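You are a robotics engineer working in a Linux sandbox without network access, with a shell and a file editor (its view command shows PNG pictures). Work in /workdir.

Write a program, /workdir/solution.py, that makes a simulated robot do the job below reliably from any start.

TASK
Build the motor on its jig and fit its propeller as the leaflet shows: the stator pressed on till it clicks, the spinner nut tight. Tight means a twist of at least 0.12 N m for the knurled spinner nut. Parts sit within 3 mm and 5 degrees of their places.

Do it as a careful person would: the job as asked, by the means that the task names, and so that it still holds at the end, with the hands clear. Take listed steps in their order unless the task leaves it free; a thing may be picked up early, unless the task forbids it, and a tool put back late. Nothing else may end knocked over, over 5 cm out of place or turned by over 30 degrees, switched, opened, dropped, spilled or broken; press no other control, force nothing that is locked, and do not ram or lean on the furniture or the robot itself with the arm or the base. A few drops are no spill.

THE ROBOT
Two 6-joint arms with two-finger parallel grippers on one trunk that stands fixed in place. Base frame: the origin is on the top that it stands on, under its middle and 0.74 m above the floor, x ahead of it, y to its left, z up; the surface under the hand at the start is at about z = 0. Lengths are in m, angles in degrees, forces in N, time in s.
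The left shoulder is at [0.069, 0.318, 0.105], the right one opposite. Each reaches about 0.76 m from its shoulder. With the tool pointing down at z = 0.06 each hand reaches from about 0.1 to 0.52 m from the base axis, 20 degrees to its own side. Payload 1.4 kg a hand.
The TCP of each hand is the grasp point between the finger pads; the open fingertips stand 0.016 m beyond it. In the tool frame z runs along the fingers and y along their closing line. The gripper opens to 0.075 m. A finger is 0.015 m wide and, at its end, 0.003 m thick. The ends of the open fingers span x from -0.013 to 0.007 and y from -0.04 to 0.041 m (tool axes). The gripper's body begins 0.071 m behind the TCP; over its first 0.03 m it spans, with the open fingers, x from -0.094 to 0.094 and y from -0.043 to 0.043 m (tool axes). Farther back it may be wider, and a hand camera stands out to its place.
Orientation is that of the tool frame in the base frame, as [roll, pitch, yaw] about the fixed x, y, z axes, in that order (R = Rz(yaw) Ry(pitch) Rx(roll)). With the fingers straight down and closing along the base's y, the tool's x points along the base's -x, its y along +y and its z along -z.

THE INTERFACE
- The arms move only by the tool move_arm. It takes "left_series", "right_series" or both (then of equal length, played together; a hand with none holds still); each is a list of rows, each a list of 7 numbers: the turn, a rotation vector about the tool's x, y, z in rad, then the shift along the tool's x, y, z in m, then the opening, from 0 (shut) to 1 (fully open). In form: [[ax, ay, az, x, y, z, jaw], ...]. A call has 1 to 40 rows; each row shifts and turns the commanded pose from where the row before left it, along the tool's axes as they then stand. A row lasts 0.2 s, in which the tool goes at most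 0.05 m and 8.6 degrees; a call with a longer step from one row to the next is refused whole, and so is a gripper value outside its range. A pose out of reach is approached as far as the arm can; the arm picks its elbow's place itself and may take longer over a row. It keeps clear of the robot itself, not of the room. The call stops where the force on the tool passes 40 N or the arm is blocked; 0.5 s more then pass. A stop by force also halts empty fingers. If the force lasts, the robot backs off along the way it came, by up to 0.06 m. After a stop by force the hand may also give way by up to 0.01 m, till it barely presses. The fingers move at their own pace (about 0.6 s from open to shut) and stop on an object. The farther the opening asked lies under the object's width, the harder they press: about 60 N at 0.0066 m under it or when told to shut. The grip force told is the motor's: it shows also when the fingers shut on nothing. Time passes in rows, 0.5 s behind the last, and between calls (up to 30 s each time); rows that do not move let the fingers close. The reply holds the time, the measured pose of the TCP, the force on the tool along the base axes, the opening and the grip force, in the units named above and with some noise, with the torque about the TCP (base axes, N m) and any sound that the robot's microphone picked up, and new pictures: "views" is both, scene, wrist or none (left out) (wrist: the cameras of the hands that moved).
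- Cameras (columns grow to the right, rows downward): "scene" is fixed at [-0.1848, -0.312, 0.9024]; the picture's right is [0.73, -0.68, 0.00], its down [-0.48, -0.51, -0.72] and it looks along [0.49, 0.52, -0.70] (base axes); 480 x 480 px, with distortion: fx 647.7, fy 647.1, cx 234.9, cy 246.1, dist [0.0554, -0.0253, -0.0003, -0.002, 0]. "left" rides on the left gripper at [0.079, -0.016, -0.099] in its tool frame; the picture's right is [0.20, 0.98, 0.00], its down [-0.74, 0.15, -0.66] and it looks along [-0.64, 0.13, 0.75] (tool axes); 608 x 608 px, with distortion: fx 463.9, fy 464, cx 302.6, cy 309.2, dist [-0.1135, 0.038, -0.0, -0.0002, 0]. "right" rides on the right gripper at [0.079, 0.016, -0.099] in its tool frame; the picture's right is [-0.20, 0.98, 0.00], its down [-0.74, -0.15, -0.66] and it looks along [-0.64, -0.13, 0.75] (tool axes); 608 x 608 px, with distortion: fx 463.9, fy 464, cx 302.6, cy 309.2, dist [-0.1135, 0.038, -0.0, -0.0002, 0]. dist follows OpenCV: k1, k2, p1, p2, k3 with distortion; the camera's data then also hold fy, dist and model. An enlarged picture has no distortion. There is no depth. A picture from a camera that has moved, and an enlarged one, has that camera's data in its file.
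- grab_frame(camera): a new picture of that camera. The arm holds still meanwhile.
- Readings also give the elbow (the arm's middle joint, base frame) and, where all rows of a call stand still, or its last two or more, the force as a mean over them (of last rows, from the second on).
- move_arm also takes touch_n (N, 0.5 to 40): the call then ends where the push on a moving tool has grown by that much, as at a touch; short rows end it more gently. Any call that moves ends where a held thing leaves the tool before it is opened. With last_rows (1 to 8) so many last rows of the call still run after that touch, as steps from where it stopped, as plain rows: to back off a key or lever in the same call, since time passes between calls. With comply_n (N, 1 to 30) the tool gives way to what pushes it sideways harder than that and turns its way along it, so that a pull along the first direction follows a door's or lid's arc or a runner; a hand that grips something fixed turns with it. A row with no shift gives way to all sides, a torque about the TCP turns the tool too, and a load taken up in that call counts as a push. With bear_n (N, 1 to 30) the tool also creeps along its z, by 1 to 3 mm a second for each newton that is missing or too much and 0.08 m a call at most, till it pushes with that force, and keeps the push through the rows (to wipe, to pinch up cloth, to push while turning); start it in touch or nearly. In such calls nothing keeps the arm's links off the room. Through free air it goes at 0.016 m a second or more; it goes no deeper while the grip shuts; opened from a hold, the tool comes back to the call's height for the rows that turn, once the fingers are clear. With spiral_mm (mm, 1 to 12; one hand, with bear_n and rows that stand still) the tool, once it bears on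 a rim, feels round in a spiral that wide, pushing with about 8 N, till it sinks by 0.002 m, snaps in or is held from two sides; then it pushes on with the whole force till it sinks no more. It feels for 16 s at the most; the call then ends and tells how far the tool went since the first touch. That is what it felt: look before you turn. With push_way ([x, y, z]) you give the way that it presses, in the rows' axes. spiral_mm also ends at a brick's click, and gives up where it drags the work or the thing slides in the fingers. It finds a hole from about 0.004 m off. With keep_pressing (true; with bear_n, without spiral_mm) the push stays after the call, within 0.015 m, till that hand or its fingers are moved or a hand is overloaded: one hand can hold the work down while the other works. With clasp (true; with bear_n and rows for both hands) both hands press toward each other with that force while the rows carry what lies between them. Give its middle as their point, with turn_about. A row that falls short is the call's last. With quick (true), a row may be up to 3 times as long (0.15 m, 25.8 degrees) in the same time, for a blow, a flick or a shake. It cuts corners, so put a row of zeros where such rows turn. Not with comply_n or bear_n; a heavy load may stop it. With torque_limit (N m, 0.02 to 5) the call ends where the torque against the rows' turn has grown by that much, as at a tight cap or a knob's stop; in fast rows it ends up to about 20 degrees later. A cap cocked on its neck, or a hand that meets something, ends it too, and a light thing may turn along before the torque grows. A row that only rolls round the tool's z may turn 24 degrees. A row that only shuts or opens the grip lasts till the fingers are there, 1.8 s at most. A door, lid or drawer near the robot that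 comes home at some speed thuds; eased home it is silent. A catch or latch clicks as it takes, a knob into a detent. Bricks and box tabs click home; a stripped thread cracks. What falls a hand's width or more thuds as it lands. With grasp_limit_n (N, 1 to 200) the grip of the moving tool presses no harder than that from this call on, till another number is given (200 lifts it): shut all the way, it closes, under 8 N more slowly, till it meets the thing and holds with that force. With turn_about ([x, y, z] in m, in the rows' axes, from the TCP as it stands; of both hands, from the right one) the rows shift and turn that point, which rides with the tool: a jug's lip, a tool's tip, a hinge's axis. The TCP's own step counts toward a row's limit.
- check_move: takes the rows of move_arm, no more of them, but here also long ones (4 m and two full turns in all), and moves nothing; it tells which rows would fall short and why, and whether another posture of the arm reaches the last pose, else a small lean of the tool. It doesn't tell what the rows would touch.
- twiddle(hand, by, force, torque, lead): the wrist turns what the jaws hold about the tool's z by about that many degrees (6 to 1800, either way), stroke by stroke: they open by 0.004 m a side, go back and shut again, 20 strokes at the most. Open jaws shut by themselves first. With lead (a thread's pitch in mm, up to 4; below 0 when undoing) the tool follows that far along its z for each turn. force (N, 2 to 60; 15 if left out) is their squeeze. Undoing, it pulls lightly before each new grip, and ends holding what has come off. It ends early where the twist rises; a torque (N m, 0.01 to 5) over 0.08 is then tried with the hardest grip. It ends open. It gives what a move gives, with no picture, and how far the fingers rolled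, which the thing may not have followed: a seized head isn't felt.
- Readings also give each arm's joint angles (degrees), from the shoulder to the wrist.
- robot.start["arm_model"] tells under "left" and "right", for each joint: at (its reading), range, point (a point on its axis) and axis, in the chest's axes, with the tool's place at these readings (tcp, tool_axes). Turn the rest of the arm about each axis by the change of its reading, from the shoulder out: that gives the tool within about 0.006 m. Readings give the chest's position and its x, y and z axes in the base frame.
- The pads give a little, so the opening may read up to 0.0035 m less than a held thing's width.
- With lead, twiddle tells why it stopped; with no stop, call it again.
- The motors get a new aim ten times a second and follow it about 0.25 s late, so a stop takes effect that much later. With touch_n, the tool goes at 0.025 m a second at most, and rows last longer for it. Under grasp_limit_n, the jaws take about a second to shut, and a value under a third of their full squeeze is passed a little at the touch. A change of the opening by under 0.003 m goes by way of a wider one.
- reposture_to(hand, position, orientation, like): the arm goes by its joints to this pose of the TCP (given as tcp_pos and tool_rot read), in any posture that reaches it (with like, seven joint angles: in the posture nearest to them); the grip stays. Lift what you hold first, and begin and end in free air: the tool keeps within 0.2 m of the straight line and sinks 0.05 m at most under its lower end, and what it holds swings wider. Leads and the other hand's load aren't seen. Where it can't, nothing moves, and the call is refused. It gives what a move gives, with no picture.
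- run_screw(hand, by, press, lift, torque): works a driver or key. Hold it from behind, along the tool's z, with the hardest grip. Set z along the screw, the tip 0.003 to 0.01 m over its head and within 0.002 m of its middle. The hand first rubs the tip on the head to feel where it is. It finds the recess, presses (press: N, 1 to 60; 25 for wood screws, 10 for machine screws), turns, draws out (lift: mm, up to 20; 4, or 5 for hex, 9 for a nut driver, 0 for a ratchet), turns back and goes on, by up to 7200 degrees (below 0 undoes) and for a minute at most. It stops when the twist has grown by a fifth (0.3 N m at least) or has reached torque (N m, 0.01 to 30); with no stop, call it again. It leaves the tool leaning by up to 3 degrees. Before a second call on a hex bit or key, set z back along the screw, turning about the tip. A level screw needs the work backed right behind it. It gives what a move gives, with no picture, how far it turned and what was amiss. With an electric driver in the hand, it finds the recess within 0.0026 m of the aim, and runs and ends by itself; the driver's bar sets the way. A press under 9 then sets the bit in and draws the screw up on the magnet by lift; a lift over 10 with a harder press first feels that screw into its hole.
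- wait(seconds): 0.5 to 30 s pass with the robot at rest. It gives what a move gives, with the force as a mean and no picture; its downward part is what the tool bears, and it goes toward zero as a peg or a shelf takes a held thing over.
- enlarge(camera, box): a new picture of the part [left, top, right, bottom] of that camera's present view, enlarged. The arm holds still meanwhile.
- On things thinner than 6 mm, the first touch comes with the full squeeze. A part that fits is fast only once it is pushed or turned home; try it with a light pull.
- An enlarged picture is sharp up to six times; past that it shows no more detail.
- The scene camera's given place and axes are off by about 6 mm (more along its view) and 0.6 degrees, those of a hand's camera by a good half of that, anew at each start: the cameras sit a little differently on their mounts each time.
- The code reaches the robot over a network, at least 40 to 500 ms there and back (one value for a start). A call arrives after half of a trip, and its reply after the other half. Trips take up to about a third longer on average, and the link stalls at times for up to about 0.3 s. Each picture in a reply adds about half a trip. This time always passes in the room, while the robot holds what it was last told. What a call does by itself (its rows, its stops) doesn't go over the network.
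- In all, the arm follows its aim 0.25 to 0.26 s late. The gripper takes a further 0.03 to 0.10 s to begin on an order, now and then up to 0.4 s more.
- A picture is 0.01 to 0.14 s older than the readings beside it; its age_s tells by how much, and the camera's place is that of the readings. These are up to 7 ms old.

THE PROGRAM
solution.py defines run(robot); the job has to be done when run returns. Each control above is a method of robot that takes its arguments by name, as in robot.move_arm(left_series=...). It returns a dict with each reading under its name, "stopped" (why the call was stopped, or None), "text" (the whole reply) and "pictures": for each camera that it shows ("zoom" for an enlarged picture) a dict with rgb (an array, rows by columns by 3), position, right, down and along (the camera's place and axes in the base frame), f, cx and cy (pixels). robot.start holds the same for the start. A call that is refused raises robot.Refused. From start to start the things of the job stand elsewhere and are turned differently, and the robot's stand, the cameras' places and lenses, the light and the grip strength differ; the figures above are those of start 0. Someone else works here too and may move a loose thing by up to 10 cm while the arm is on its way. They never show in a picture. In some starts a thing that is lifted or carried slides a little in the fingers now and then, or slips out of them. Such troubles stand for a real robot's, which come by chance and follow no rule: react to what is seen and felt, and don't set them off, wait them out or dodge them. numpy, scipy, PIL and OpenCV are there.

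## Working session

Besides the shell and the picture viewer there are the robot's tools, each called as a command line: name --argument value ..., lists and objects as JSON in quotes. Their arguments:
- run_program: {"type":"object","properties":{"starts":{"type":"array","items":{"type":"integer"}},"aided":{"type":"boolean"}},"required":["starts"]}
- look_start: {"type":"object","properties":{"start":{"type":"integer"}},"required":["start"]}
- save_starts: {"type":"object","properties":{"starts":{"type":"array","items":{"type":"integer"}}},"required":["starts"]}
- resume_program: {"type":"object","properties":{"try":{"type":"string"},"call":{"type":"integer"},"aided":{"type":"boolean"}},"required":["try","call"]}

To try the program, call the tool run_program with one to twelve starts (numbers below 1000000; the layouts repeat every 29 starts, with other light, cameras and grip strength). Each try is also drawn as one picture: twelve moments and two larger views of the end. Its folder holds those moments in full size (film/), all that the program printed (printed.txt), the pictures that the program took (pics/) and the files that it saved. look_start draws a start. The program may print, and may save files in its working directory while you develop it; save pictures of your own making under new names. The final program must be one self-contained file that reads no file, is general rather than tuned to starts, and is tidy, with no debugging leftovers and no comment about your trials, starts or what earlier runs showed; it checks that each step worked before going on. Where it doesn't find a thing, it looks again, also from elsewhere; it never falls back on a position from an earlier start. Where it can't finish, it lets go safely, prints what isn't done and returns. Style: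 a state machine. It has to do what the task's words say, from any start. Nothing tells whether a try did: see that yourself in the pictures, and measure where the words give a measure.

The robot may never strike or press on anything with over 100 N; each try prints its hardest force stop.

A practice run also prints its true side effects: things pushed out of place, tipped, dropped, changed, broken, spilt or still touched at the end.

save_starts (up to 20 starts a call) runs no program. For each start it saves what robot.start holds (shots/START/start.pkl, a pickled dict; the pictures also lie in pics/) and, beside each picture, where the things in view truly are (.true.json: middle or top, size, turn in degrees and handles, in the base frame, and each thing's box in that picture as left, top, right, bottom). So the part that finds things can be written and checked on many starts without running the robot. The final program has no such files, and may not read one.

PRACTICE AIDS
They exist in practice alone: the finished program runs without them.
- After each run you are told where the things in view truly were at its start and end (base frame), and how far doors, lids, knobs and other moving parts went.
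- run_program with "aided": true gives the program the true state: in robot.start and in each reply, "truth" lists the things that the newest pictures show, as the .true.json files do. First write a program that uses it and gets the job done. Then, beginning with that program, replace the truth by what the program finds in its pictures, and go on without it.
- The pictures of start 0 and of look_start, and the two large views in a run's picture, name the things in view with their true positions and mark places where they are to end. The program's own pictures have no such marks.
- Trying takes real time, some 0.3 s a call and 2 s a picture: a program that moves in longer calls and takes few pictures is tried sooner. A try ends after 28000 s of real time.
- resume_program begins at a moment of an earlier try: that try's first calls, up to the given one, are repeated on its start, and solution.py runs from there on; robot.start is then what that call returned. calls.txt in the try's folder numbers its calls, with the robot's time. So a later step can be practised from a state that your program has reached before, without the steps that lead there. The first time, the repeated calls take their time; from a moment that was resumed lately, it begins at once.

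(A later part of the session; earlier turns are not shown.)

```bash
cd /workdir && cat src/c_shapes.py src/d_arm.py
```

```text
# ---------------------------------------------------------------- the gripper

def fingertips():
    """The outline of the fully open fingertips, in the tool's frame."""
    shape = Shape(0.4)
    for side in (-1, 1):
        inward = np.array([0.0, -side, 0.0])
        for start, end, outward, weight in (
                ((4.25, 0.0, 14.7), (-4.05, 0.0, 14.7), inward, 2),
                ((-7.05, 0.0, 13.06), (-20.98, 0.05, -2.3), inward, 1),
                ((5.57, 3.18, 12.7), (5.5, 6.06, -3.3), -inward, 1),
                ((5.05, 0.15, 14.7), (5.05, 0.75, 14.7), UP, 5),
                ((5.25, 1.3, 15.2), (5.25, 1.9, 15.2), UP, 5)):
            ends = [(x, side * (37.5 + y), z) for x, y, z in (start, end)]
            shape.line(*ends, -LIGHT, outward, weight)
    return shape


@lru_cache(maxsize=None)
def gripper(opening):
    """What the fingers, so many millimetres apart, and the palm hide from the hand's camera."""
    shape = Shape(1.0).solid(block((-100, 30), (-100, 100), (-110, -64)))
    tip = [(6, -0.3, 15.8), (-6, -0.3, 15.8), (6, 3.5, 15.8), (-6, 3.5, 15.8)]
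    knee = [(7.5, -0.3, -12), (-29, -0.3, -12), (7.5, 8.5, -12), (-29, 8.5, -12)]
    root = [(13, 0, -66), (-64, 0, -66), (13, 30, -66), (-64, 30, -66)]
    for side in (-1, 1):
        for corners in (tip + knee, knee + root):
            shape.solid(Hull([(x, side * (opening / 2 + y), z) for x, y, z in corners]))
    return shape


@lru_cache(maxsize=None)
def hand_sections(opening):
    """Points on the fingertips, fingers, palm, camera and gripper body, in the tool's frame."""
    def fingers(*layers):
        return [(x, side * (opening / 2 + y), z) for z, back, front, thickness in layers
                for x in np.linspace(back, front, 3) for y in (0, thickness) for side in (-1, 1)]

    sections = (fingers((16, -6, 6, 3.5), (2, -17, 7, 6), (-12, -29, 7.5, 8.5)),
                fingers((-12, -29, 7.5, 8.5), (-32, -55, 9, 12), (-52, -92, 10, 16), (-66, -94, 10, 16)),
                [*product((-90, -44, 2), (-43, 0, 43), (-68, -88)), *product((-95,), (-20, 20), (-110,))],
                [*product((70, 100), (-30, 0, 30), (-92, -121)), *product((0, 35), (-14, 14), (-102, -124))],
                np.vstack([ring(32, z, 6) - (44, 0, 0) for z in (-90, -130, -166)]))
    return [np.array(list(points)) * MM for points in sections]


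WRIST_HOUSING = np.array([(x, y, z - 166) for x in (-78, -143) for z, y, _ in ring(33, 0, 8)]) * MM

# The room about an arm's plate and first joint that the robot keeps the hand out of.
PEDESTAL = (block((-45, 48), (-117, 117), (0, 63)), Barrel(70, 0, 157))


# ---------------------------------------------------------------- the parts, each with z = 0 at its underside

def turned(angle, x, y, z):
    c, s = np.cos(angle * DEG), np.sin(angle * DEG)
    return c * x - s * y, s * x + c * y, z


def square(half):
    return [(half, -half), (half, half), (-half, half), (-half, -half)]


def jig_shape():
    shape = Shape(2.5, 90).outline(square(59.7), 6.6, -LIGHT, side=FAR).flank((42, 10), (42, 32), YELLOW)
    shape.circle(42.0, 34.0, YELLOW, side=FAR).circle(42.1, 34.6, LIGHT, side=NEAR, weight=0.5)
    shape.circle(42.0, 8.0, LIGHT, side=NEAR)
    for at in square(49.5):
        shape.circle(3.86, 8.4, LIGHT, at)
    for angle in range(0, 360, 90):
        shape.flank((2.1, 36), (2.1, 41), -YELLOW, turned(angle, 33, 0, 0)[:2])
    shape.band('cream', 0.8, 22, 35).band('cream', 0.8, 37, 35).band('black', 0.35, 53, 7).band('mat', 0.3, 95, 0)
    shape.patches('black', 0.55, [*ring(62, 7, 4, 45), *ring(66, 7, 4, 33), *ring(66, 7, 4, 57)])
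    return shape.solid(Barrel(41.5, 8, 33.5), block((-59, 59), (-59, 59), (0, 7)))


def foot_shape(rim=ANY, holes=True):
    shape = Shape(1.5, 90).circle(12.47, 27.65).circle(9.71, 27.05).flank((12.47, 14), (12.47, 26))
    shape.circle(14.5, 11.1, side=FAR).flank((14.5, 5), (14.5, 9))
    for angle in range(0, 360, 90):
        hole = turned(angle, 33, 0, 0)[:2]
        if holes:
            shape.circle(2.32, 4, ANY, hole, weight=2)
        shape.circle(6.35, 4, rim, hole, (angle - 85, angle + 85)).circle(21.94, 4, rim, arc=(angle + 22, angle + 68))
        shape.line(turned(angle, 22, -6.5, 4), turned(angle, 33, -6.5, 4), rim)
        shape.line(turned(angle, 33, 6.5, 4), turned(angle, 22, 6.5, 4), rim)
    shape.band('steel', 0.7, 18, 4).band('mat', 0.5, 46, 0)
    shape.patches('steel', 0.7, ring(27, 4, 4)).patches('mat', 0.5, ring(33, 0, 4, 45))
    shape.solid(block((-38, 38), (-6, 6), (0, 3.6)), block((-6, 6), (-38, 38), (0, 3.6)))
    return shape.solid(Barrel(12.1, 0, 27.4, 10.2), Barrel(14.1, 0, 10.8, 10.2), Barrel(21.5, 0, 3.6))


def seat_shape():
    """The jig with the foot on it."""
    return jig_shape().include(foot_shape(-YELLOW, holes=False), 35)


def bearing_shape():
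    shape = Shape(0.6).circle(7.94, 5.85, WARM).circle(5.37, 5.85, -WARM)
    shape.circle(9.14, 6.25, side=FAR).circle(9.42, 0.58, side=NEAR).flank((9.42, 0.6), (9.42, 5.4))
    return shape.band('seal', 0.5, 6.7, 6).band('mat', 0.2, 32, -5).solid(Barrel(9.2, 0, 5.6, 3.8))


def spacer_shape():
    shape = Shape(0.6).circle(9.39, 7.61, YELLOW, side=FAR).circle(9.39, 0.3, YELLOW, side=NEAR)
    shape.circle(6.49, 7.61, side=NEAR).flank((9.29, 0.6), (9.29, 7.3), YELLOW)
    return shape.band('brass', 0.5, 7.8, 8).band('backdrop', 0.5, 16, 4).band('mat', 0.2, 32, -5).solid(Barrel(9.1, 0, 7.4, 6.7))


def stator_shape():
    shape = Shape(1.0, 30).circle(14.75, 14, weight=0.5).circle(12.85, 13.95).circle(12.85, 0.45, side=FAR)
    for angle in range(0, 360, 30):
        shape.line(turned(angle, 22.3, -4, 12.26), turned(angle, 22.3, 4, 12.26), side=NEAR)
        shape.line(turned(angle, 20.5, -3, 13.75), turned(angle, 20.5, 3, 13.75), WARM)
        shape.line(turned(angle, 14.95, 2.5, 13.75), turned(angle, 14.95, -2.5, 13.75), WARM)
    shape.band('copper', 0.5, 17.8, 14).band('mat', 0.3, 32, 0)
    return shape.solid(Barrel(20.0, 0, 13.5, 13.2), Barrel(21.9, 1, 12, 13.2))


def bell_shape():
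    shape = Shape(1.5, 60).circle(27, 31, side=FAR).circle(27, 19.4, side=NEAR).flank((27, 4), (27, 30))
    shape.circle(11.06, 34.8).flank((3.1, 37), (3.1, 53), WARM, weight=2)
    for angle in range(0, 360, 60):
        shape.circle(4.94, 31, ANY, turned(angle, 17.6, 0, 0)[:2])
    shape.band('teal', 0.7, 24.5, 31).band('mat', 0.2, 40, 0)
    return shape.solid(Barrel(26.6, 3, 30.5), Barrel(10.6, 30, 34.4), Barrel(2.6, 33, 54))


# Along a blade: distance from the hub's middle, half the chord, and rise of the high edge.
BLADE = ((14, 5.9, 3.5), (48, 12.4, 4.0), (80, 10.7, 2.5), (107, 7.9, 1.26), (118, 6.2, 0.9), (127, 2.0, 0.3))


def blade_edges():
    return [[(end * side * half, end * out, 5 - side * rise) for out, half, rise in BLADE] for end in (-1, 1) for side in (-1, 1)]


def hub_shape():
    """The propeller, as it is measured from close by."""
    shape = Shape(0.6).circle(11.0, 9.9, side=NEAR).circle(3.33, 9.6)
    for arc in ((-45, 45), (135, 225)):
        shape.circle(11.0, 9.7, -LIGHT, arc=arc, side=FAR).circle(10.85, 0.0, -LIGHT, arc=arc, side=NEAR)
    return shape.solid(Barrel(10.5, 0, 9.5, 3.7))


def propeller_shape():
    shape, edges = Shape(2.5, 180).include(hub_shape(), 0), np.array(blade_edges())
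    for edge in edges:
        for start, end in zip(edge, edge[1:-1]):
            shape.line(start, end, -LIGHT if abs(end[1]) < 110 else ANY, np.array([np.sign(end[0]), 0.0, 0.0]))
    for end in (-1, 1):
        shape.line((-7, end * 107, 5), (7, end * 107, 5), -LIGHT, np.array([0.0, end, 0.0]), weight=3)
    shape.band('black', 0.7, 7.5, 10).band('mat', 0.3, 55, -10)
    shape.patches('black', 0.85, [(0, y, 5) for y in (-95, -75, -50, -25, 25, 50, 75, 95)])
    shape.patches('mat', 0.5, list(product((-22, 22), (-95, -60, 60, 95), (5,))))
    return shape.patches('cream', 0.0, [(0, y, 5) for y in (-120, -112, 112, 120)])


def blades_shape():
    """What the propeller hides."""
    edges = np.array(blade_edges())
    return hub_shape().solid(*(Hull(blade[:, k:k + 2].reshape(-1, 3) * (1.15, 1, 1))
                               for blade in (edges[:2], edges[2:]) for k in range(len(BLADE) - 1)))


def washer_shape():
    shape = Shape(0.6).circle(10.98, 4.65, WARM, side=FAR).circle(10.98, 0.37, WARM, side=NEAR)
    shape.circle(3.23, 4.65, side=NEAR).flank((10.9, 0.6), (10.9, 4.4), WARM)
    return shape.band('red', 0.7, 7, 5).band('mat', 0.2, 32, -5).solid(Barrel(10.6, 0, 4.5, 3.7))


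def nut_shape():
    shape = Shape(0.8).circle(11, 12).circle(11, 0.0, side=NEAR).flank((11, 1), (11, 11))
    shape.flank((11, 12), (9.14, 17)).flank((9.14, 17), (7.2, 21.5)).circle(2.0, 26.3)
    shape.band('steel', 0.7, 6, 12).band('mat', 0.75, 24, 8).band('mat', 0.6, 32, 8)
    return shape.solid(Barrel(10.5, 0, 11.5), Hull(np.vstack([ring(10.6, 11.5, 16), ring(8.9, 17, 16), ring(6.8, 21, 16)])))


def profile_shape():
    """The jig with the whole motor on it, as seen from the side."""
    shape = Shape(1.5).flank((42, 10), (42, 32)).circle(42, 8, LIGHT, side=NEAR, weight=0.5)
    shape.flank((27, 43), (27, 66), weight=2).flank((11, 82), (11, 98), weight=2)
    for radius, height, weight in ((42, 34.6, 0.3), (27, 56.4, 0.5), (11, 82, 1), (11, 87, 1)):
        shape.circle(radius, height, side=NEAR, weight=weight)
    return shape.solid(Barrel(41.5, 8, 34), Barrel(26.6, 41, 67.5))


class Kind:
    """A kind of part. It is described in millimetres and degrees.

    level: about where its underside lies before it is used.
    width, tips: what the fingers span, and the range of heights over its underside at which they may end.
    mouth, catch: the height of its underside as it meets the motor, and how much lower it is surely on its way.
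    lean: how far the hand may lean while fitting it.
    tilts: about how far it may itself lean when it lies against something.
    clear, blur: the share of its edges that a picture must show, and how far its height may still be misjudged.
    shape, outline, cover: how it looks from close by and from afar, and what it hides.
    """

    def __init__(self, name, shape, radius, height, level=0, width=0, tips=(0, 0), mouth=0, catch=0, lean=0,
                 tilts=(), clear=0.5, blur=1.5, outline=None, cover=None):
        self.name, self.shape, self.outline, self.cover = name, shape, outline or shape, cover or shape
        self.radius, self.height, self.level = radius * MM, height * MM, level * MM
        self.width, self.tips, self.leeway = width * MM, np.mean(tips) * MM, np.ptp(tips) / 2 * MM
        self.mouth, self.catch = mouth * MM, catch * MM
        self.lean, self.tilts, self.clear, self.blur = lean * DEG, np.array(tilts) * DEG, clear, blur * MM
        self.skin = np.vstack([ring(radius, 0, 6), ring(radius, height, 6)]) * MM


JIG = Kind('jig', jig_shape(), 70, 43, clear=0.4)
SEAT = Kind('jig with the foot', seat_shape(), 56, 63, clear=0.3)
PROFILE = Kind('motor', profile_shape(), 44, 104, clear=0.4)
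FOOT = Kind('motor foot', foot_shape(), 39.5, 28, width=25, tips=(12, 20), mouth=43, catch=3, lean=15, tilts=[12])
BEARING = Kind('bearing', bearing_shape(), 9.5, 6, level=10, width=19, tips=(1.7, 3.7), mouth=63, catch=1, lean=9,
               tilts=[16, 32, 46])
SPACER = Kind('brass spacer', spacer_shape(), 9.5, 8, level=10, width=19, tips=(2.2, 5.6), mouth=63, catch=1.3, lean=9,
              tilts=[16, 32, 46])
STATOR = Kind('stator', stator_shape(), 23, 14, width=45, tips=(0, 7), mouth=62.5, catch=1.5, lean=12, tilts=[12])
BELL = Kind('rotor bell', bell_shape(), 27, 54.5, width=54, tips=(12, 22), mouth=63, catch=8, lean=15, tilts=[15],
            clear=0.42)
PROPELLER = Kind('propeller', hub_shape(), 11, 10, level=12, width=22, tips=(0, 7), mouth=91.5, catch=4.5, lean=18,
                 blur=4.0, outline=propeller_shape(), cover=blades_shape())
WASHER = Kind('red washer', washer_shape(), 11, 5, level=10, width=22, tips=(0, 2.8), mouth=91.5, catch=3, lean=12,
              tilts=[16, 32, 46])
NUT = Kind('spinner nut', nut_shape(), 11, 26, width=22, tips=(2.5, 9.5), mouth=91.5, lean=12, clear=0.62)
PROPELLER.skin = np.vstack([PROPELLER.skin, np.reshape(blade_edges(), (-1, 3)) * MM])
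PARTS = (FOOT, BEARING, SPACER, STATOR, BELL, PROPELLER, WASHER, NUT)
RINGS = (BEARING, SPACER, WASHER)

# The leaflet's steps, each with the height of the part's underside when it is home.
STEPS = ((FOOT, 0.035), (BEARING, 0.043), (SPACER, 0.049), (BEARING, 0.057), (STATOR, 0.046),
         (BELL, 0.037), (PROPELLER, 0.072), (WASHER, 0.082), (NUT, 0.087))


# ---------------------------------------------------------------- the arms

FULL_OPENING = 0.075
FINGERTIP = 15.8 * MM
SAG = 0.01
OCTAHEDRON = np.vstack([np.eye(3), -np.eye(3)])


class Trouble(Exception):
    """A step did not work out."""


class Blocked(Trouble):
    """The robot kept an arm from coming too near to the robot itself."""


def tipped(point, axes):
    """The tool's pose with those axes and the fingertips at the point."""
    return pose(point - axes[:, 2] * FINGERTIP, axes)


def holding(hold, point, yaw, axis=UP):
    """The tool's pose, facing along yaw, that stands a part held at hold on the point."""
    axes = fingers_down(yaw)
    axes = turn_between(axes @ hold[:3, 2], axis) @ axes
    return pose(point - axes @ hold[:3, 3], axes)


def pinched(kind, hold):
    """Where a part sits once the pads have centred it and set it square between them."""
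    middle, axis = carry(hold, (0, 0, kind.tips + 0.003)), hold[:3, 2]
    turn = turn_between(axis, unit(axis * (1, 0, 1)))
    return pose(middle * (1, 0, 1), turn) @ shifted(hold, -middle)


def skew_of(hold):
    """The angle between the fingers and the axis of a part at that pose in the tool's frame."""
    return np.arccos(np.clip(-hold[2, 2], -1, 1))


def facing(tool):
    return np.arctan2(tool[1, 1], tool[0, 1]) - np.pi / 2


class Link:
    """The robot, with its newest readings and the sounds that it has heard."""

    def __init__(self, robot):
        self.robot, self.state, self.heard = robot, dict(robot.start), set()

    def call(self, control, **arguments):
        try:
            reply = getattr(self.robot, control)(**arguments)
        except self.robot.Refused as refusal:
            raise Trouble(f'{control} was refused: {refusal}') from refusal
        self.state.update(reply)
        self.heard.update(sound for sound in ('snap', 'crack') if sound in reply.get('text', ''))
        return reply


class Arm:
    """One arm with its camera.

    tool is the measured pose, corrected for the joints' offsets. aim is where the tool would be
    if nothing were in its way: the joints are soft, so it presses with about 1 N for each
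    millimetre that the aim lies beyond what it touches.
    """

    def __init__(self, link, side):
        self.link, self.side, self.outward = link, side, 1 if side == 'left' else -1
        self.base = np.array([0.06, 0.3 * self.outward, 0.105])
        self.opening = min(self.reading('grip_width'), FULL_OPENING)
        self.offsets = np.zeros(6)
        self.lens = View(link.call('grab_frame', camera=side)['pictures'][side])
        self.mount = inverse(self.read_pose()) @ self.lens.frame
        self.aim, self.parked = self.tool, False
        self.held, self.hold = None, None

    def reading(self, name):
        return self.link.state[f'{self.side}_{name}']

    def read_pose(self):
        return pose(self.reading('tcp_pos'), Rotation.from_euler('xyz', self.reading('tool_rot'), degrees=True).as_matrix())

    def corrected(self, read):
        return from_polar(self.base, to_polar(self.base, read) + self.offsets)

    def polar(self, tool):
        """The polar pose that the motors read when the tool is there."""
        return to_polar(self.base, tool) - self.offsets

    @property
    def tool(self):
        return self.corrected(self.read_pose())

    def azimuth(self, point):
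        return np.arctan2(point[1] - self.base[1], point[0] - self.base[0])

    def slack(self, tool):
        return polar_slack(self.polar(tool))

    def raised(self, azimuth, lean=32 * DEG, roll=0.0):
        """A pose with the upper arm nearly upright and the hand high and close in."""
        joints = (azimuth, -10 * DEG, 108 * DEG - lean, 82 * DEG, 0.0, roll)
        return from_polar(self.base, joints_polar(joints) + self.offsets)

    def grips(self, kind):
        return abs(self.reading('grip_width') - kind.width + 1.5 * MM) < 3.5 * MM

    # -- the room that it takes

    def hand(self, tool):
        """Groups of points on the hand and on what it holds."""
        opening = self.held.width if self.held else self.opening
        groups = [carry(tool, points) for points in hand_sections(round(opening / MM))]
        return groups + [carry(tool @ self.hold, self.held.skin)] if self.held else groups

    def lowest(self, tool):
        return np.vstack(self.hand(tool))[:, 2].min()

    def limbs(self, tool):
        """The shoulder, the elbow, and groups of points on the wrist and the forearm."""
        polar = to_polar(self.base, tool)
        out, lift, pitch = level_way(polar[0]), polar_joints(polar)[0][1], polar[3]
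        shoulder = self.base + SHOULDER_OUT * out
        elbow = shoulder + UPPER_ARM * (np.sin(lift) * out + np.cos(lift) * UP)
        wrist = self.base + (polar[1] - WRIST_LINK * np.sin(pitch)) * out + (polar[2] - WRIST_LINK * np.cos(pitch)) * UP
        housing = carry(from_polar(self.base, polar * (1, 1, 1, 1, 1, 0)), WRIST_HOUSING)
        return shoulder, elbow, [housing, (np.linspace(elbow, wrist, 4)[:, None] + 0.035 * OCTAHEDRON).reshape(-1, 3)]

    def upper_arm(self, tool):
        shoulder, elbow, _ = self.limbs(tool)
        return Hull((np.array([shoulder - UP * 0.1, shoulder, elbow])[:, None] + 0.055 * OCTAHEDRON).reshape(-1, 3) / MM)

    def gap_to_itself(self, tool):
        """How far the hand is from the arm's own pedestal and upper arm, going by what the motors read."""
        read = from_polar(self.base, self.polar(tool))
        hand, (shoulder, elbow, _) = np.vstack(self.hand(read)), self.limbs(read)
        gaps = [solid.gap(hand - self.base * (1, 1, 0)).min() for solid in PEDESTAL]
        return min(*gaps, distance_to_line(hand, shoulder, elbow).min() - 0.034)

    def solids(self, tool):
        return [Hull(points / MM) for points in self.hand(tool) + self.limbs(tool)[2]] + [self.upper_arm(tool)]

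    # -- moving

    def play(self, rows, **options):
        """Gives whether the torque limit ended the move; any other stop is trouble."""
        rows = [[*map(float, row), float(self.opening / FULL_OPENING)] for row in rows]
        for first in range(0, len(rows), 40):
            reply = self.link.call('move_arm', **{f'{self.side}_series': rows[first:first + 40]}, **options)
            stopped = reply['stopped']
            blocked = 'would meet' in reply['text'] and np.linalg.norm(self.tool[:3, 3] - self.aim[:3, 3]) > 0.008
            if stopped or blocked:
                self.aim = shifted(self.tool, -UP * SAG)
            if stopped and 'torque_limit' in options and 'torque' in stopped:
                return True
            if stopped:
                raise Trouble(f'the {self.side} arm was stopped: {stopped}')
            if blocked:
                raise Blocked(f'the {self.side} arm has come too near to the robot itself')
        return False

    def way(self, start, goal, stride):
        """Poses that lead from start to goal, sweeping about the arm's base, a row's step apart."""
        ends = to_polar(self.base, start), to_polar(self.base, goal)
        trial = [from_polar(self.base, polar) for polar in np.linspace(*ends, 7)]
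        steps = [inverse(a) @ b for a, b in zip(trial, trial[1:])]
        count = 6 * max(max(np.linalg.norm(step[:3, 3]) / stride, np.linalg.norm(spin_vector(step[:3, :3])) / (7.5 * DEG))
                        for step in steps)
        return [from_polar(self.base, polar) for polar in np.linspace(*ends, int(count) + 2)[1:]]

    def follow(self, *legs, **options):
        """Lead the aim through legs of (goal, stride)."""
        poses = [self.aim]
        for goal, stride in legs:
            poses += self.way(poses[-1], goal, stride)
        read = [from_polar(self.base, self.polar(there)) for there in poses]
        steps = [inverse(a) @ b for a, b in zip(read, read[1:])]
        self.aim, self.parked = poses[-1], False
        return self.play([[*spin_vector(step[:3, :3]), *step[:3, 3]] for step in steps], **options)

    def move(self, *goals, stride=0.035):
        """Go through the goals in free air, making up for where the tool has come to rest."""
        self.aim = self.tool
        self.follow(*((goal, stride) for goal in goals))

    def settle(self, goal, stride=0.035):
        self.move(goal, stride=stride)
        self.move(goal, stride=stride)

    def push(self, *shifts, stride=0.0017):
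        self.follow(*((shifted(self.aim, shift), stride) for shift in np.cumsum(shifts, axis=0)))

    def relax(self):
        self.follow((self.tool, 0.005))

    def ease(self):
        """After a descent, take the weight off the joints' friction, so that a jolt won't let the tool sink."""
        self.push(UP * 0.004 * apart(self.tool[:3, 3], self.base), stride=0.005)

    def tap(self, shift, lift, drop, twist=0.0):
        """Rise, shift and come down, always from the same side so that the joints' friction repeats."""
        aside = 0.004 * level_way(self.azimuth(self.aim[:3, 3]) + np.pi / 2)
        top = shifted(swung(self.aim, self.aim[:3, 3], UP * twist), shift * (1, 1, 0) + UP * lift)
        self.follow((shifted(self.aim, 0.7 * lift * UP), 0.01), (shifted(top, aside), 0.01), (shifted(top, aside), 0.01),
                    (top, 0.002), (shifted(top, -drop * UP), 0.0017))

    def lower_to(self, point, tolerance, normal):
        """Work the tool down onto the point against the joints' friction; the tolerance counts along the normal."""
        for _ in range(8):
            miss = point - self.tool[:3, 3]
            aside, rise = np.hypot(miss[0], miss[1]) > 0.002, miss @ normal / normal[2]
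            if not aside and abs(rise) < tolerance:
                break
            if aside or rise > 0:
                self.tap(miss, 0.009, 0.0085 - miss[2])
            else:
                self.push(UP * rise * (0.7 if rise < -0.002 else 1.0), stride=0.002)

    def lift(self):
        """Raise what has been gripped; gives whether it came along."""
        clear = self.tool[2, 3] + 0.005
        self.move(shifted(self.tool, UP * 0.018), stride=0.005)
        if self.tool[2, 3] < clear:
            self.push(UP * 0.007, stride=0.005)
        return self.tool[2, 3] > clear

    def touch_down(self):
        """Sink till something carries the hand's load."""
        start, bottom = self.tool, self.lowest(self.tool)
        for depth in np.arange(min(bottom, 0.016), bottom + 0.02, 0.004):
            self.follow((shifted(start, -UP * depth), 0.002))
            if self.tool[2, 3] - self.aim[2, 3] > 0.004:
                break

    def set_jaws(self, opening):
        self.opening = float(np.clip(opening, 0, FULL_OPENING))
        self.play([np.zeros(6)])

    # -- looking

    def screens(self):
        return [(gripper(round(self.reading('grip_width') / MM)), self.tool)]

    def look(self):
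        return View(self.link.call('grab_frame', camera=self.side)['pictures'][self.side], self.tool @ self.mount)

    def look_at(self, point, radius):
        """An enlarged picture that takes in a ball of that radius about the point."""
        self.lens.frame, size = self.tool @ self.mount, self.lens.size
        half = np.clip(radius * self.lens.scale(point), size / 11, size / 2)
        middle = np.clip(self.lens.project(point), half, size - half)
        box = [int(edge) for edge in (*(middle - half), *(middle + half))]
        return View(self.link.call('enlarge', camera=self.side, box=box)['pictures']['zoom'], self.lens.frame)

    def calibrate_camera(self):
        """Find where the camera sits on the hand from its view of the open fingertips."""
        self.set_jaws(FULL_OPENING)
        tips = [carry(self.tool, (-0.003, side * FULL_OPENING / 2, 0.008)) for side in (-1, 1)]
        views = [self.look_at(tip, 0.017) for tip in tips]
        for view in views:
            view.frame = self.mount
        shape, depths = fingertips(), np.arange(-14, 15) * 0.7 * MM
        found = scan(views[0], shape, [pose()], lattice(0.011, 0.5 * MM, depths), grain=0.4 * MM)[0]
        ray = unit(carry(found, (0, -FULL_OPENING / 2, 0.014)) - self.mount[:3, 3])
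        found = scan(views[1], shape, [found], np.outer(np.arange(-80, 81) * 0.25 * MM, ray), grain=0.4 * MM)[0]
        found, support, _ = fit(views, shape, found, (0.005,) * 3 + (0.002,) * 3, reach=0.8 * MM, prior=pose())
        if support > 0.5:
            self.mount = inverse(found) @ self.mount
        return support > 0.5


def calibrate_arms(arms, looks, jig):
    """Set the arms' offsets so that all looks of (arm, read pose, jig in the tool's frame) agree on one level jig."""
    usual = np.array([1.5 * DEG, 5 * MM, 5 * MM, 3 * DEG, 2.5 * DEG, 3 * DEG])

    def misses(values):
        for arm, offsets in zip(arms, values[3:].reshape(-1, 6)):
            arm.offsets = offsets * usual
        out = [values[3:]]
        for arm, read, seen in looks:
            frame, far = arm.corrected(read) @ seen, (np.linalg.norm(seen[:3, 3] - arm.mount[:3, 3]) / 0.25) ** 2
            out += [(frame[:3, 3] - (*values[:2], 0)) / (1.2 * MM * far), frame[:2, 2] / (0.25 * DEG * far),
                    [wrap(heading(frame) - values[2], np.pi / 2) / (0.4 * DEG * far)]]
        return np.concatenate(out)

    start = np.concatenate([jig[:2, 3], [heading(jig)], *(arm.offsets / usual for arm in arms)])
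    best = least_squares(misses, start, loss='soft_l1', f_scale=2.0).x
    misses(best)
    return upright(*best[:2], 0, best[2])
```

```bash
cd /workdir && cat src/e_bench.py src/f_plan.py
```

```text
# ---------------------------------------------------------------- the bench

CELL = 0.005
CELLS = np.dstack([*np.meshgrid(np.arange(-0.4, 1.0, CELL), np.arange(-1.1, 1.1, CELL), indexing='ij'), np.zeros((280, 440))])
COARSE = CELLS[3::6, 3::6].reshape(-1, 3)
MAST = Hull([*ring(58, 0, 8), *ring(58, 95, 8), *(ring(34, 600, 8) - (170, 0, 0))])
LEAFLET_WIDTH, LEAFLET_PROFILE = 0.42, ((0, 0), (0.141, 0.265), (0.193, 0))


def cell_of(points):
    """Where the points lie in the maps of the bench."""
    index = np.clip(np.rint((points[..., :2] - CELLS[0, 0, :2]) / CELL).astype(int), 0, np.array(CELLS.shape[:2]) - 1)
    return index[..., 0], index[..., 1]


class Sighting:
    def __init__(self, kind, frame, merit):
        self.kind, self.frame, self.merit = kind, frame, merit

    @property
    def place(self):
        return self.frame[:3, 3]

    @property
    def rank(self):
        """A small thing seen within a large one is likely a bit of it."""
        return self.merit + 2 * self.kind.outline.radius

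    def overlaps(self, other):
        return apart(self.place, other.place) < (0.03 if self.kind is other.kind else max(self.kind.radius, other.kind.radius))


class Bench:
    """What the pictures have told about the bench: bare mat, the leaflet, and where things lie.

    doubt is how far a thing may seem to lie off its level, through errors in the cameras' places.
    """

    def __init__(self, doubt):
        self.doubt = doubt
        self.weight, self.mat, self.paper = np.zeros((3, *CELLS.shape[:2]))
        self.bare = np.zeros(CELLS.shape[:2], bool)
        self.searched = np.zeros(len(COARSE))
        self.sightings, self.mistakes, self.leaflet = [], [], None
        self.fence = self.trace_fence()

    def digest(self, view, screens, kinds, farthest=0.62):
        plain = view.in_plain_sight(screens)
        self.map_ground(view, plain)
        self.searched += (1 - self.searched) * 0.8 * self.coverage(view, view.in_plain_sight(screens, 32))
        for kind in kinds:
            for guess in spot(view, kind.outline, kind.level, plain, farthest):
                if not self.behind_leaflet(guess[None, :3, 3], view.eye)[0]:
                    self.examine(view, screens, kind, guess)

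    def examine(self, view, screens, kind, guess):
        shape = kind.outline
        told = any(turning for *_, turning in shape.faces)
        turns = np.array([-1, 0, 1]) * shape.turns[1] if told else shape.turns
        tilt = 0.015 + 2 * self.doubt
        slack = (0.008, 0.008, self.doubt, tilt, tilt, 0.08 if shape.symmetry else 0.001)
        spread = 0.003 + shape.radius / 10
        frame, support, share = locate(view, shape, [guess @ upright(0, 0, 0, turn) for turn in turns], spread, slack, screens)
        for lean in kind.tilts if support < 0.55 else ():
            start = upright(*guess[:3, 3], heading(frame))
            found = locate_leaning(view, shape, start, kind.height / 2, lean, spread + 0.002, slack, screens)
            if found[1] - 0.1 > support:
                frame, support, share = found[0], found[1] - 0.1, found[2]
        if support * min(1.0, share / 0.7) > 0.42:
            self.note(Sighting(kind, frame, support - 0.3 * np.linalg.norm(view.eye - frame[:3, 3])))

    def note(self, new):
        """Keep a sighting unless a better one, or a mistake, lies at the same place."""
        rivals = [old for old in self.sightings if old.overlaps(new)]
        mistakes = [old for old in self.mistakes if old.kind is new.kind and old.overlaps(new)]
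        if all(old.rank < new.rank for old in rivals + mistakes):
            self.sightings = [old for old in self.sightings if old not in rivals] + [new]

    def best(self, kind):
        return max((seen for seen in self.sightings if seen.kind is kind), key=lambda seen: seen.merit, default=None)

    def forget(self, place, radius):
        self.sightings = [seen for seen in self.sightings if apart(seen.place, place) > radius]

    def search_anew(self, place):
        self.searched[apart(COARSE, place) < 0.25] = 0

    # -- the ground

    def map_ground(self, view, plain):
        pixels, sight = view.project(CELLS), view.eye - CELLS
        distance = np.linalg.norm(sight, axis=-1)
        weight = view.sample(plain, pixels) * (sight @ view.frame[:3, 2] < -0.5 * distance) * view.eye[2] / distance ** 3
        mat = view.sample(view.paint('mat'), pixels)
        self.weight += weight
        self.mat += weight * mat
        self.paper += weight * view.sample(view.paint('cream'), pixels)
        self.bare = np.where(weight > 8, mat, self.bare | (mat & (weight > 0.2)))
        self.fence = self.trace_fence()

    def trace_fence(self):
        """The room over the bench as far as it has been seen, and between the arms."""
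        solid = cv2.erode(np.uint8(self.mat > 0.5 * self.weight), np.ones((7, 7), np.uint8))
        corners = [*CELLS[::3, ::3][solid[::3, ::3] > 0], *product((0.0, 0.4), (-0.3, 0.3), (0.0,))]
        return ConvexHull(np.array(corners)[:, :2]).equations

    def beyond_fence(self, points):
        return (points[..., :2] @ self.fence[:, :2].T + self.fence[:, 2]).max(-1)

    def room(self):
        """For each cell, how far it is to the nearest place that is not known to be bare mat."""
        bare = cv2.morphologyEx(np.uint8(self.bare), cv2.MORPH_CLOSE, np.ones((2, 2), np.uint8))
        room = cv2.distanceTransform(bare, cv2.DIST_L2, 5) * CELL
        for seen in self.sightings:
            if seen.merit > 0.35:
                room = np.minimum(room, apart(CELLS, seen.place) - seen.kind.radius)
        return room

    def strip_way(self, place):
        """The direction of the strip that a ring lies on, if it does."""
        cells = CELLS[(self.paper > 0.4 * self.weight) & (apart(CELLS, place) < 0.055)]
        if len(cells) < 35 or np.sum(apart(cells, place) < 0.02) < 5:
            return None
        way = np.linalg.eigh(np.cov(cells[:, :2].T))[1][:, 1]
        return np.arctan2(way[1], way[0])

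    def coverage(self, view, plain):
        """How well a view shows each of the coarse cells."""
        sight = view.eye - COARSE
        distance = np.linalg.norm(sight, axis=1)
        shown = view.sample(plain, view.project(COARSE)) & view.shows(view.project(COARSE), 28)
        shown &= (sight @ view.frame[:3, 2] < -0.5 * distance) & (distance < 0.62)
        shown[shown] = ~(self.behind_leaflet(COARSE[shown], view.eye) | MAST.hides(COARSE[shown], view.eye))
        return shown * np.clip((0.66 - distance) / 0.2, 0, 1)

    # -- the leaflet

    def behind_leaflet(self, points, eye):
        return self.leaflet.hides(points, eye) if self.leaflet else np.zeros(len(points), bool)

    def find_leaflet(self, jig):
        """Look in the maps for its lower edge, with mat before it and at its ends and paper behind it."""
        mat, paper = (cv2.blur(share / (self.weight + 0.05), (3, 3)) for share in (self.mat, self.paper))
        near = [cv2.dilate(np.uint8(share > 0.5), np.ones((7, 7), np.uint8)) > 0 for share in (mat, paper)]
        middles = CELLS[::2, ::2][(near[0] & near[1] & (apart(CELLS, jig) < 0.5))[::2, ::2]]
        if not len(middles):
            return False
        along = np.linspace(-0.47, 0.47, 15) * LEAFLET_WIDTH
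        before = np.array([(-0.015, y, 0) for y in along])
        behind = np.array([(x, y, 0) for x in (0.015, 0.04) for y in along])
        beside = np.array([(0.008, side * (LEAFLET_WIDTH / 2 + y), 0) for side in (-1, 1) for y in (0.012, 0.03, 0.05)])
        yaws, scores = np.arange(-100, 101, 2) * DEG, []
        for yaw in yaws:
            front, back, ends = (cell_of(middles[:, None] + points @ spin(UP * yaw).T) for points in (before, behind, beside))
            scores.append(mat[front].mean(1) * (paper - mat)[back].mean(1) + 0.1 * (mat - paper)[ends].mean(1))
        scores = np.array(scores)
        if scores.max() < 0.4:
            return False
        corners = [(x, side * LEAFLET_WIDTH / 2, z) for x, z in LEAFLET_PROFILE for side in (-1, 1)]
        likely = [carry(upright(*middles[k], yaws[row]), corners) for row, k in np.argwhere(scores > scores.max() - 0.012)]
        self.leaflet = Hull(np.vstack(likely) / MM)
        self.sightings = [seen for seen in self.sightings if self.leaflet.gap(seen.place + UP * 0.02) > 0]
        return True


# ---------------------------------------------------------------- choosing poses and routes

CRUISE = 0.075
REACH_MARGIN = 3
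LEANING = 8 * DEG

# Ways to look at a point: the hand's turn, its lean outward and sideways, the point's place
# across the picture, and its distance as a share of the one asked for.
VIEWS = np.array(list(product(np.arange(-100, 101, 20) * DEG, np.arange(-30, 70, 5) * DEG, np.arange(-30, 31, 15) * DEG,
                              (-0.25, 0.0, 0.25), (0.8, 1.0, 1.3))))

# Holding the bell: how far the fingers point down, their tips' height, and how far short of the axis they end.
BRACE_DIP, BRACE_HEIGHT, BRACE_SHORT = 28 * DEG, 0.055, 0.007


def cheapest(options, what):
    """The best of some (cost, ...) options, without its cost."""
    cost, *best = min(options, key=lambda option: option[0], default=(np.inf,))
    if not np.isfinite(cost):
        raise Trouble(f'there is no {what}')
    return best[0] if len(best) == 1 else best


def gap_to_blades(hub, place):
    """How far a place is from the line of the propeller's blades, as seen from above."""
    x, y, _ = carry(inverse(upright(*hub[:3, 3], heading(hub))), place)
    return np.hypot(x, max(abs(y) - BLADE[-1][0] * MM, 0))


def on_bell(axis, yaw, away=0.0):
    """The pose of a hand that comes along yaw to grip the bell's side, while it still is that far away."""
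    tips = UP * BRACE_HEIGHT - level_way(yaw - heading(axis)) * (BRACE_SHORT + away)
    return axis @ tipped(tips, fingers_down(yaw - heading(axis), np.pi / 2 - BRACE_DIP))


class Planner:
    """Poses and routes that are within reach and keep clear of what is known."""

    def __init__(self, arms):
        self.arms, self.bench = arms, Bench(doubt=0.036)
        self.jig, self.motor = None, []
        self.visited, self.grasps_tried, self.braces_tried, self.shyness = [], [], [], 0.0

    def other(self, arm):
        return self.arms[1 - self.arms.index(arm)]

    def furniture(self):
        """Pairs of a solid and the distance to keep from it."""
        return [(MAST, 0.025 + self.shyness)] + ([(self.bench.leaflet, 0.035)] if self.bench.leaflet else [])

    def walls(self, arm, at_once=False):
        """The furniture and the other arm: where it will be parked, or where it is if there will be no parking it first."""
        other = self.other(arm)
        tool = other.tool if other.parked or at_once else self.berth(other)
        return self.furniture() + [(solid, 0.025 + self.shyness) for solid in other.solids(tool)]

    def obstacles(self, arm, spare=None, at_once=False):
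        """The walls, the jig and the parts; the parts that stand at spare are left out."""
        found = self.walls(arm, at_once)
        things = [(seen.kind, seen.frame) for seen in self.bench.sightings if seen.merit > 0.35]
        if self.jig is not None:
            found.append((Hull(carry(self.jig, np.array(list(product((-60, 60), (-60, 60), (-9, 8)))) * MM) / MM), 0.006))
            found.append((Barrel(42, 0, 41, at=self.jig[:2, 3] / MM), 0.006))
            things += [(kind, self.jig @ frame) for kind, frame in self.motor]
        for kind, frame in things:
            if kind is not JIG and (spare is None or apart(frame[:3, 3], spare) > 0.015):
                found.append((Hull(carry(frame, kind.skin) / MM), 0.012))
        return found

    def crowding(self, arm, tool, obstacles):
        """Zero in the clear, about one at a touch, and more beyond."""
        points = np.vstack(arm.hand(tool) + arm.limbs(tool)[2])
        gaps = [solid.gap(points).min() / margin for solid, margin in obstacles]
        gaps.append((arm.gap_to_itself(tool) - self.shyness / 2) / 0.009)
        gaps.append((0.07 - self.bench.beyond_fence(points).max()) / 0.04)
        return float(np.sum(np.maximum(1 - np.array(gaps), 0) ** 2))

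    # -- routes

    def aloft(self, arm, tool, height, inward=0.0):
        """The nearest pose over the tool's with all of the hand and its load that high."""
        out = level_way(arm.azimuth(tool[:3, 3]))
        for pull, lean in product(inward + np.arange(0, 0.3, 0.025), np.arange(0, 41, 4) * DEG):
            there = shifted(swung(tool, tool[:3, 3], np.cross(out, UP) * lean), -out * pull)
            there = shifted(there, UP * max(height - arm.lowest(there), 0))
            if arm.slack(there) > REACH_MARGIN:
                return there
        return arm.raised(arm.polar(tool)[0], roll=np.clip(arm.polar(tool)[5], -1.9, 1.9))

    def route(self, arm, goal):
        """Poses to pass through on the way to the goal."""
        start, obstacles = arm.tool, self.obstacles(arm, at_once=True)
        routes = [[], [arm.raised(arm.polar(end)[0], roll=arm.polar(end)[5]) for end in (start, goal)]]
        for height, inward in product(CRUISE + np.array([0.005, 0.04, 0.08]), (0.0, 0.07, 0.14)):
            over = [self.aloft(arm, end, height) for end in (start, goal)]
            drawn = [self.aloft(arm, end, height, inward) for end in (start, goal) if inward]
            routes.append([over[0], *drawn, over[1]])
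        options = []
        for stops in routes:
            ends = [start, *stops, goal]
            poses = [there for a, b in zip(ends, ends[1:]) for there in arm.way(a, b, 0.03)]
            cost = 0.02 * len(poses)
            for there in poses:
                away = min(apart(there[:3, 3], end[:3, 3]) for end in (start, goal))
                low = min(CRUISE - arm.lowest(there), 2 * (away - 0.01))
                cost += self.crowding(arm, there, obstacles) + (max(low, 0) / 0.015) ** 2 + max(1 - arm.slack(there), 0) / 2
                if options and cost > min(option[0] for option in options):
                    break
            options.append((cost, stops))
        return cheapest(options, 'route')

    def travel(self, arm, goal):
        stride = 0.025 if arm.held else 0.035
        stops = self.route(arm, goal)
        if stops:
            arm.move(*(stop for stop in stops for _ in range(2)), stride=stride)
        arm.settle(goal, stride)
        if np.linalg.norm(arm.tool[:3, 3] - goal[:3, 3]) > 0.03:
            raise Blocked(f'the {arm.side} arm does not get to where it should')

    def berth(self, arm):
        """The raised pose in which the arm waits while the other works."""
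        options = []
        for turn in range(-40, 51, 10):
            tool = arm.raised(turn * DEG * arm.outward)
            over_jig = 0.0 if self.jig is None else max(0.2 - apart(tool[:3, 3], self.jig[:3, 3]), 0)
            options.append((self.crowding(arm, tool, self.furniture()) + abs(turn - 20) / 400 + over_jig, tool))
        return cheapest(options, 'place to park')

    def park(self, arm):
        if not arm.parked:
            self.travel(arm, self.berth(arm))
            arm.parked = True

    # -- places to look from

    def next_view(self, focus, radius):
        """The arm and the raised pose that show most of what is not yet searched about the focus."""
        reach = np.min([apart(COARSE, arm.base) for arm in self.arms], axis=0)
        need = (1 - self.bench.searched) * (0.15 + np.exp(-(apart(COARSE, focus) / radius) ** 2))
        need *= (reach > 0.06) & ((reach < 0.54) | (apart(COARSE, focus) < radius / 2)) & (COARSE[:, 0] > -0.12)
        need *= np.where(self.bench.beyond_fence(COARSE) < 0.1, 1.0, 0.3)
        options = []
        for arm in self.arms:
            obstacles, now = self.obstacles(arm), arm.polar(arm.tool)
            arm.lens.frame = arm.mount
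            plain = arm.lens.in_plain_sight([(gripper(round(FULL_OPENING / MM)), pose())], 32)
            for choice in product(range(-120, 121, 15), (32, 20, 5) if self.bench.leaflet else (32,), (-112, 0, 112)):
                tool = arm.raised(*np.array(choice) * DEG)
                if (arm, choice) not in self.visited and self.crowding(arm, tool, obstacles) < 0.1:
                    arm.lens.frame = tool @ arm.mount
                    effort = 1 + 0.12 * abs(choice[0] * DEG - now[0]) + 0.06 * abs(choice[2] * DEG - now[5]) + 0.2 * arm.parked
                    options.append((-need @ self.bench.coverage(arm.lens, plain) / effort, arm, choice, tool))
        arm, choice, tool = cheapest(options, 'place left to look from')
        self.visited.append((arm, choice))
        return arm, tool

    def viewpoint(self, arm, point, distance, turn=0.0):
        """The cost of the best pose, turned about that far, whose camera shows the point clear of the fingers; and that pose."""
        out, obstacles = level_way(arm.azimuth(point)), self.obstacles(arm)
        screens = [solid for solid, _ in self.walls(arm)]
        if self.motor and apart(point, self.jig[:3, 3]) > 0.03:
            screens += [Hull(carry(self.jig @ frame, kind.skin) / MM) for kind, frame in self.motor]
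        yaw, lean, sway, across, share = VIEWS.T
        leaning = Rotation.from_rotvec(np.outer(lean, np.cross(out, UP)) + np.outer(sway, out))
        axes = (leaning * Rotation.from_rotvec(np.outer(yaw, UP))).as_matrix() @ fingers_down(arm.azimuth(point))
        sights = np.einsum('nij,nj->ni', axes, unit(np.outer(across, (0, 1, 0)) + (-np.sin(24 * DEG), 0, np.cos(24 * DEG))))
        eyes = point - sights * (distance * share)[:, None]
        costs = 1.5 * np.abs(yaw - turn) + np.abs(lean) + np.arccos(-sights[:, 2]) ** 2
        costs += 2 * np.abs(sway) + 3 * np.abs(across) + 4 * np.abs(share - 1)
        best = (np.inf, None)
        for index in np.argsort(costs):
            if costs[index] >= best[0]:
                break
            tool = pose(eyes[index] - axes[index] @ (arm.mount[:3, 3] * (1, 0, 1)), axes[index])
            if arm.slack(tool) > REACH_MARGIN:
                cost = costs[index] + 10 * self.crowding(arm, tool, obstacles) + max(0.06 - arm.lowest(tool), 0) / 0.005
                if cost < best[0]:
                    hidden = [solid.hides(point + 0.02 * OCTAHEDRON, eyes[index]) for solid in (*screens, arm.upper_arm(tool))]
                    cost += 9 * np.any(hidden, axis=0).mean()
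                best = min(best, (cost, tool), key=lambda option: option[0])
        return best

    # -- places to take hold and to let go

    def fitting(self, arm, kind, hold, obstacles):
        """The cost and the yaw of the best pose from which a part held like that can be fitted."""
        azimuth, options = arm.azimuth(self.jig[:3, 3]), [(np.inf, 0.0)]
        point = carry(self.jig, (0, 0, kind.mouth + 0.014))
        yaws = azimuth + np.arange(-100, 101, 10) * DEG
        if kind is FOOT:
            square = azimuth + wrap(heading(self.jig) - heading(holding(hold, point, azimuth) @ hold), np.pi / 2)
            yaws = square + np.array([-1, 0, 1]) * np.pi / 2
        for yaw in yaws:
            tool = holding(hold, point, yaw)
            if arm.slack(tool) > REACH_MARGIN:
                turn = abs(yaw - azimuth - (50 * DEG if kind is NUT else 0))
                covered = [max(1 - gap_to_blades(tool @ hold, seen.place) / 0.09, 0) for seen in self.bench.sightings
                           if kind is PROPELLER and seen.kind in (WASHER, NUT)]
                options.append((3 * self.crowding(arm, tool, obstacles) + 0.15 * turn + 1 / arm.slack(tool) + sum(covered), yaw))
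        return min(options)

    def grasp_way(self, kind, frame):
        """The direction, if any, across which the fingers have to close on a part."""
        if kind is PROPELLER:
            return heading(frame) + np.pi / 2
        if kind in RINGS and tilt_of(frame) > 20 * DEG:
            return np.arctan2(frame[1, 2], frame[0, 2])
        return self.bench.strip_way(frame[:3, 3]) if kind in RINGS else None

    def grasp(self, arm, kind, frame, to_fit):
        """The cost and the tool's axes of the best grasp; to_fit asks that it also serves at the jig.

        The hand's lean is counted from the part's own axis if the part leans.
        """
        point, along = carry(frame, (0, 0, kind.tips)), self.grasp_way(kind, frame)
        azimuth, obstacles = arm.azimuth(point), self.obstacles(arm, spare=point)
        slope = turn_between(UP, frame[:3, 2]) if tilt_of(frame) > LEANING else np.eye(3)
        yaws = azimuth + np.arange(-110, 111, 10) * DEG
        if along is not None:
            yaws = along + np.add.outer((0, np.pi), np.array([-15, -8, 0, 8, 15]) * DEG).ravel()
        tried = [yaw for other, place, yaw in self.grasps_tried if other is arm and apart(place, point) < 0.015]
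        best = (np.inf, None)
        for lean in sorted(np.arange(-36, 37, 3) * DEG, key=abs):
            base = 2 * abs(lean) + (self.fitness(arm, kind, lean) if to_fit else 0.0)
            for yaw in yaws:
                tool = tipped(point, slope @ fingers_down(yaw, lean))
                cost = base + (0.1 * abs(wrap(yaw - azimuth)) if along is None else abs(wrap(yaw - along, np.pi)))
                cost += 3 * abs(tool[2, 1]) + sum(0.7 + 1.5 * np.exp(-(wrap(yaw - old) / (25 * DEG)) ** 2) for old in tried)
                slack = min(arm.slack(tool), arm.slack(shifted(tool, UP * 0.022))) if cost < best[0] else 0
                if slack > REACH_MARGIN:
                    cost += self.squeeze(arm, kind, tool, obstacles) + 1 / slack
                    best = min(best, (cost, tool[:3, :3]), key=lambda option: option[0])
        return best

    def squeeze(self, arm, kind, tool, obstacles):
        """The cost of the room that the hand lacks there, with its fingers shut on the part or open round it."""
        before, crowding = arm.opening, []
        for opening in (kind.width, min(kind.width + 0.02, FULL_OPENING)):
            arm.opening = opening
            crowding.append(self.crowding(arm, tool, obstacles))
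        tips, *rest = arm.hand(tool)
        arm.opening = before
        low = max(1 - np.vstack(rest)[:, 2].min() / 0.014, 0)
        return 5 * (max(crowding) + low ** 2) + 0.5 * (1 - self.bench.bare[cell_of(tips)].mean())

    def fitness(self, arm, kind, lean):
        """The cost of fitting a part that was grasped with that lean."""
        if abs(lean) > kind.lean + 1e-6:
            return np.inf
        hold = inverse(tipped(UP * kind.tips, fingers_down(0, lean)))
        cost, _ = self.fitting(arm, BELL if kind is FOOT else kind, hold, [])
        return cost + 1 - np.ptp(self.stroke(arm, lean, [])) / np.pi if kind is NUT else cost

    def resting_place(self, arm, builder):
        """A pose that stands the held part on bare mat where the builder can take it well."""
        room, obstacles, options = self.bench.room(), self.obstacles(arm), []
        places = CELLS[::4, ::4].reshape(-1, 3)
        places = places[(np.abs(apart(places, builder.base) - 0.3) < 0.1) & (np.abs(apart(places, arm.base) - 0.33) < 0.16)]
        costs = 30 * np.maximum(arm.held.radius + 0.05 - room[cell_of(places)], 0) + 2 * np.abs(apart(places, builder.base) - 0.3)
        costs += 0.7 * apart(places, arm.tool[:3, 3])
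        for index, turn in product(np.argsort(costs)[:120], np.arange(-100, 101, 20) * DEG):
            tool = holding(arm.hold, places[index], arm.azimuth(places[index]) + turn)
            tool = shifted(tool, -UP * arm.lowest(tool))
            if min(arm.slack(tool), arm.slack(shifted(tool, UP * 0.025))) > REACH_MARGIN:
                tight = np.maximum(0.02 - room[cell_of(carry(tool @ arm.hold, arm.held.skin))], 0).max() / 0.01
                options.append((costs[index] + tight + 3 * self.crowding(arm, tool, obstacles) + 0.1 * abs(turn), tool))
        return cheapest(options, 'room to set the part down')

    def sweep(self, arm, hub):
        """Poses along which the shut fingers push a blade round."""
        walls, options = self.walls(arm), []
        for end, sense, lean in product((-1, 1), (-1, 1), np.array([0, 10, 20]) * DEG):
            ways = heading(hub) + end * np.pi / 2 + sense * np.arange(-40, 51, 10) * DEG
            axes = fingers_down(arm.azimuth(hub[:3, 3]), lean)
            tools = [tipped(hub[:3, 3] + 0.065 * level_way(way) - UP * 0.006, axes) for way in ways]
            if min(arm.slack(shifted(tool, UP * rise)) for tool in tools for rise in (0, 0.025)) > REACH_MARGIN:
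                options.append((sum(self.crowding(arm, tool, walls) for tool in tools) + lean, tools))
        return cheapest(options, 'way to push the blades aside')

    # -- turning the nut

    def on_nut(self, yaw, lean):
        return tipped(carry(self.jig, (0, 0, NUT.mouth + NUT.tips)), fingers_down(yaw, lean))

    def stroke(self, arm, lean, obstacles, middle=0.0, half=105 * DEG):
        """The first and the last yaw of the longest clockwise turn on the nut, within half of the middle one.

        The middle is counted from the way that the arm reaches out.
        """
        best, first = (0.0, 0.0), None
        for yaw in arm.azimuth(self.jig[:3, 3]) + middle + np.arange(half, -half - DEG, -5 * DEG):
            tool = self.on_nut(yaw, lean)
            if arm.slack(tool) > REACH_MARGIN and self.crowding(arm, tool, obstacles) < 0.25:
                first = yaw if first is None else first
                best = max(best, (first, yaw), key=np.ptp)
            else:
                first = None
        return best

    def free_stroke(self, arm):
        """The lean, the first and the last yaw for turning the nut while the other hand is away."""
        obstacles = self.obstacles(arm, spare=self.jig[:3, 3])
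        strokes = [(lean, *self.stroke(arm, lean, obstacles)) for lean in np.arange(0, 16, 3) * DEG]
        return cheapest([(last - first + 3 * lean, lean, first, last) for lean, first, last in strokes
                         if first - last > 40 * DEG], 'room to turn the nut')

    def strokes_beside(self, arm, yaw, solids):
        """Short strokes on the nut that lean away from a hand coming along yaw, with their costs."""
        for lean in np.array([-23, -28, -33]) * DEG:
            first, last = self.stroke(arm, lean, self.furniture(), wrap(yaw - arm.azimuth(self.jig[:3, 3])), 45 * DEG)
            yaws, costs = np.arange(first, last - DEG, -5 * DEG), []
            for there in yaws:
                tool = self.on_nut(there, lean)
                camera = arm.hand(tool)[3]
                gap = min(solid.gap(np.vstack([camera, camera + UP * 0.03])).min() for solid in solids)
                costs.append(4 * max(1 - gap / 0.055, 0) ** 2 + 1 / arm.slack(tool) + 0.3 * abs(wrap(there - yaw)) - 2 * lean)
            yield from ((max(costs[k:k + 6]), (lean, yaws[k], yaws[k + 5])) for k in range(len(yaws) - 5))

    def bracing(self, holder, builder):
        """The yaw along which one hand holds the bell, and the stroke that the other has room for beside it."""
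        axis, room, walls, options = self.jig[:3, 3], self.bench.room(), self.walls(holder), []
        for turn in np.arange(-60, 61, 10) * DEG:
            yaw = holder.azimuth(axis) + turn
            tools = [on_bell(self.jig, yaw, away) for away in (0.0, 0.05)]
            if min(holder.slack(tool) for tool in tools) > REACH_MARGIN:
                cluttered = np.mean([room[cell_of(holder.hand(tool)[3])] < 0.01 for tool in tools])
                cost = 3 * sum(self.crowding(holder, tool, walls) for tool in tools) + cluttered + abs(turn)
                cost += 0.6 * sum(abs(old - yaw) < 5 * DEG for old in self.braces_tried)
                strokes = self.strokes_beside(builder, yaw, holder.solids(tools[0])[2:6])
                options += [(cost + more, yaw, stroke) for more, stroke in strokes]
        return cheapest(options, 'way to hold the bell')
```

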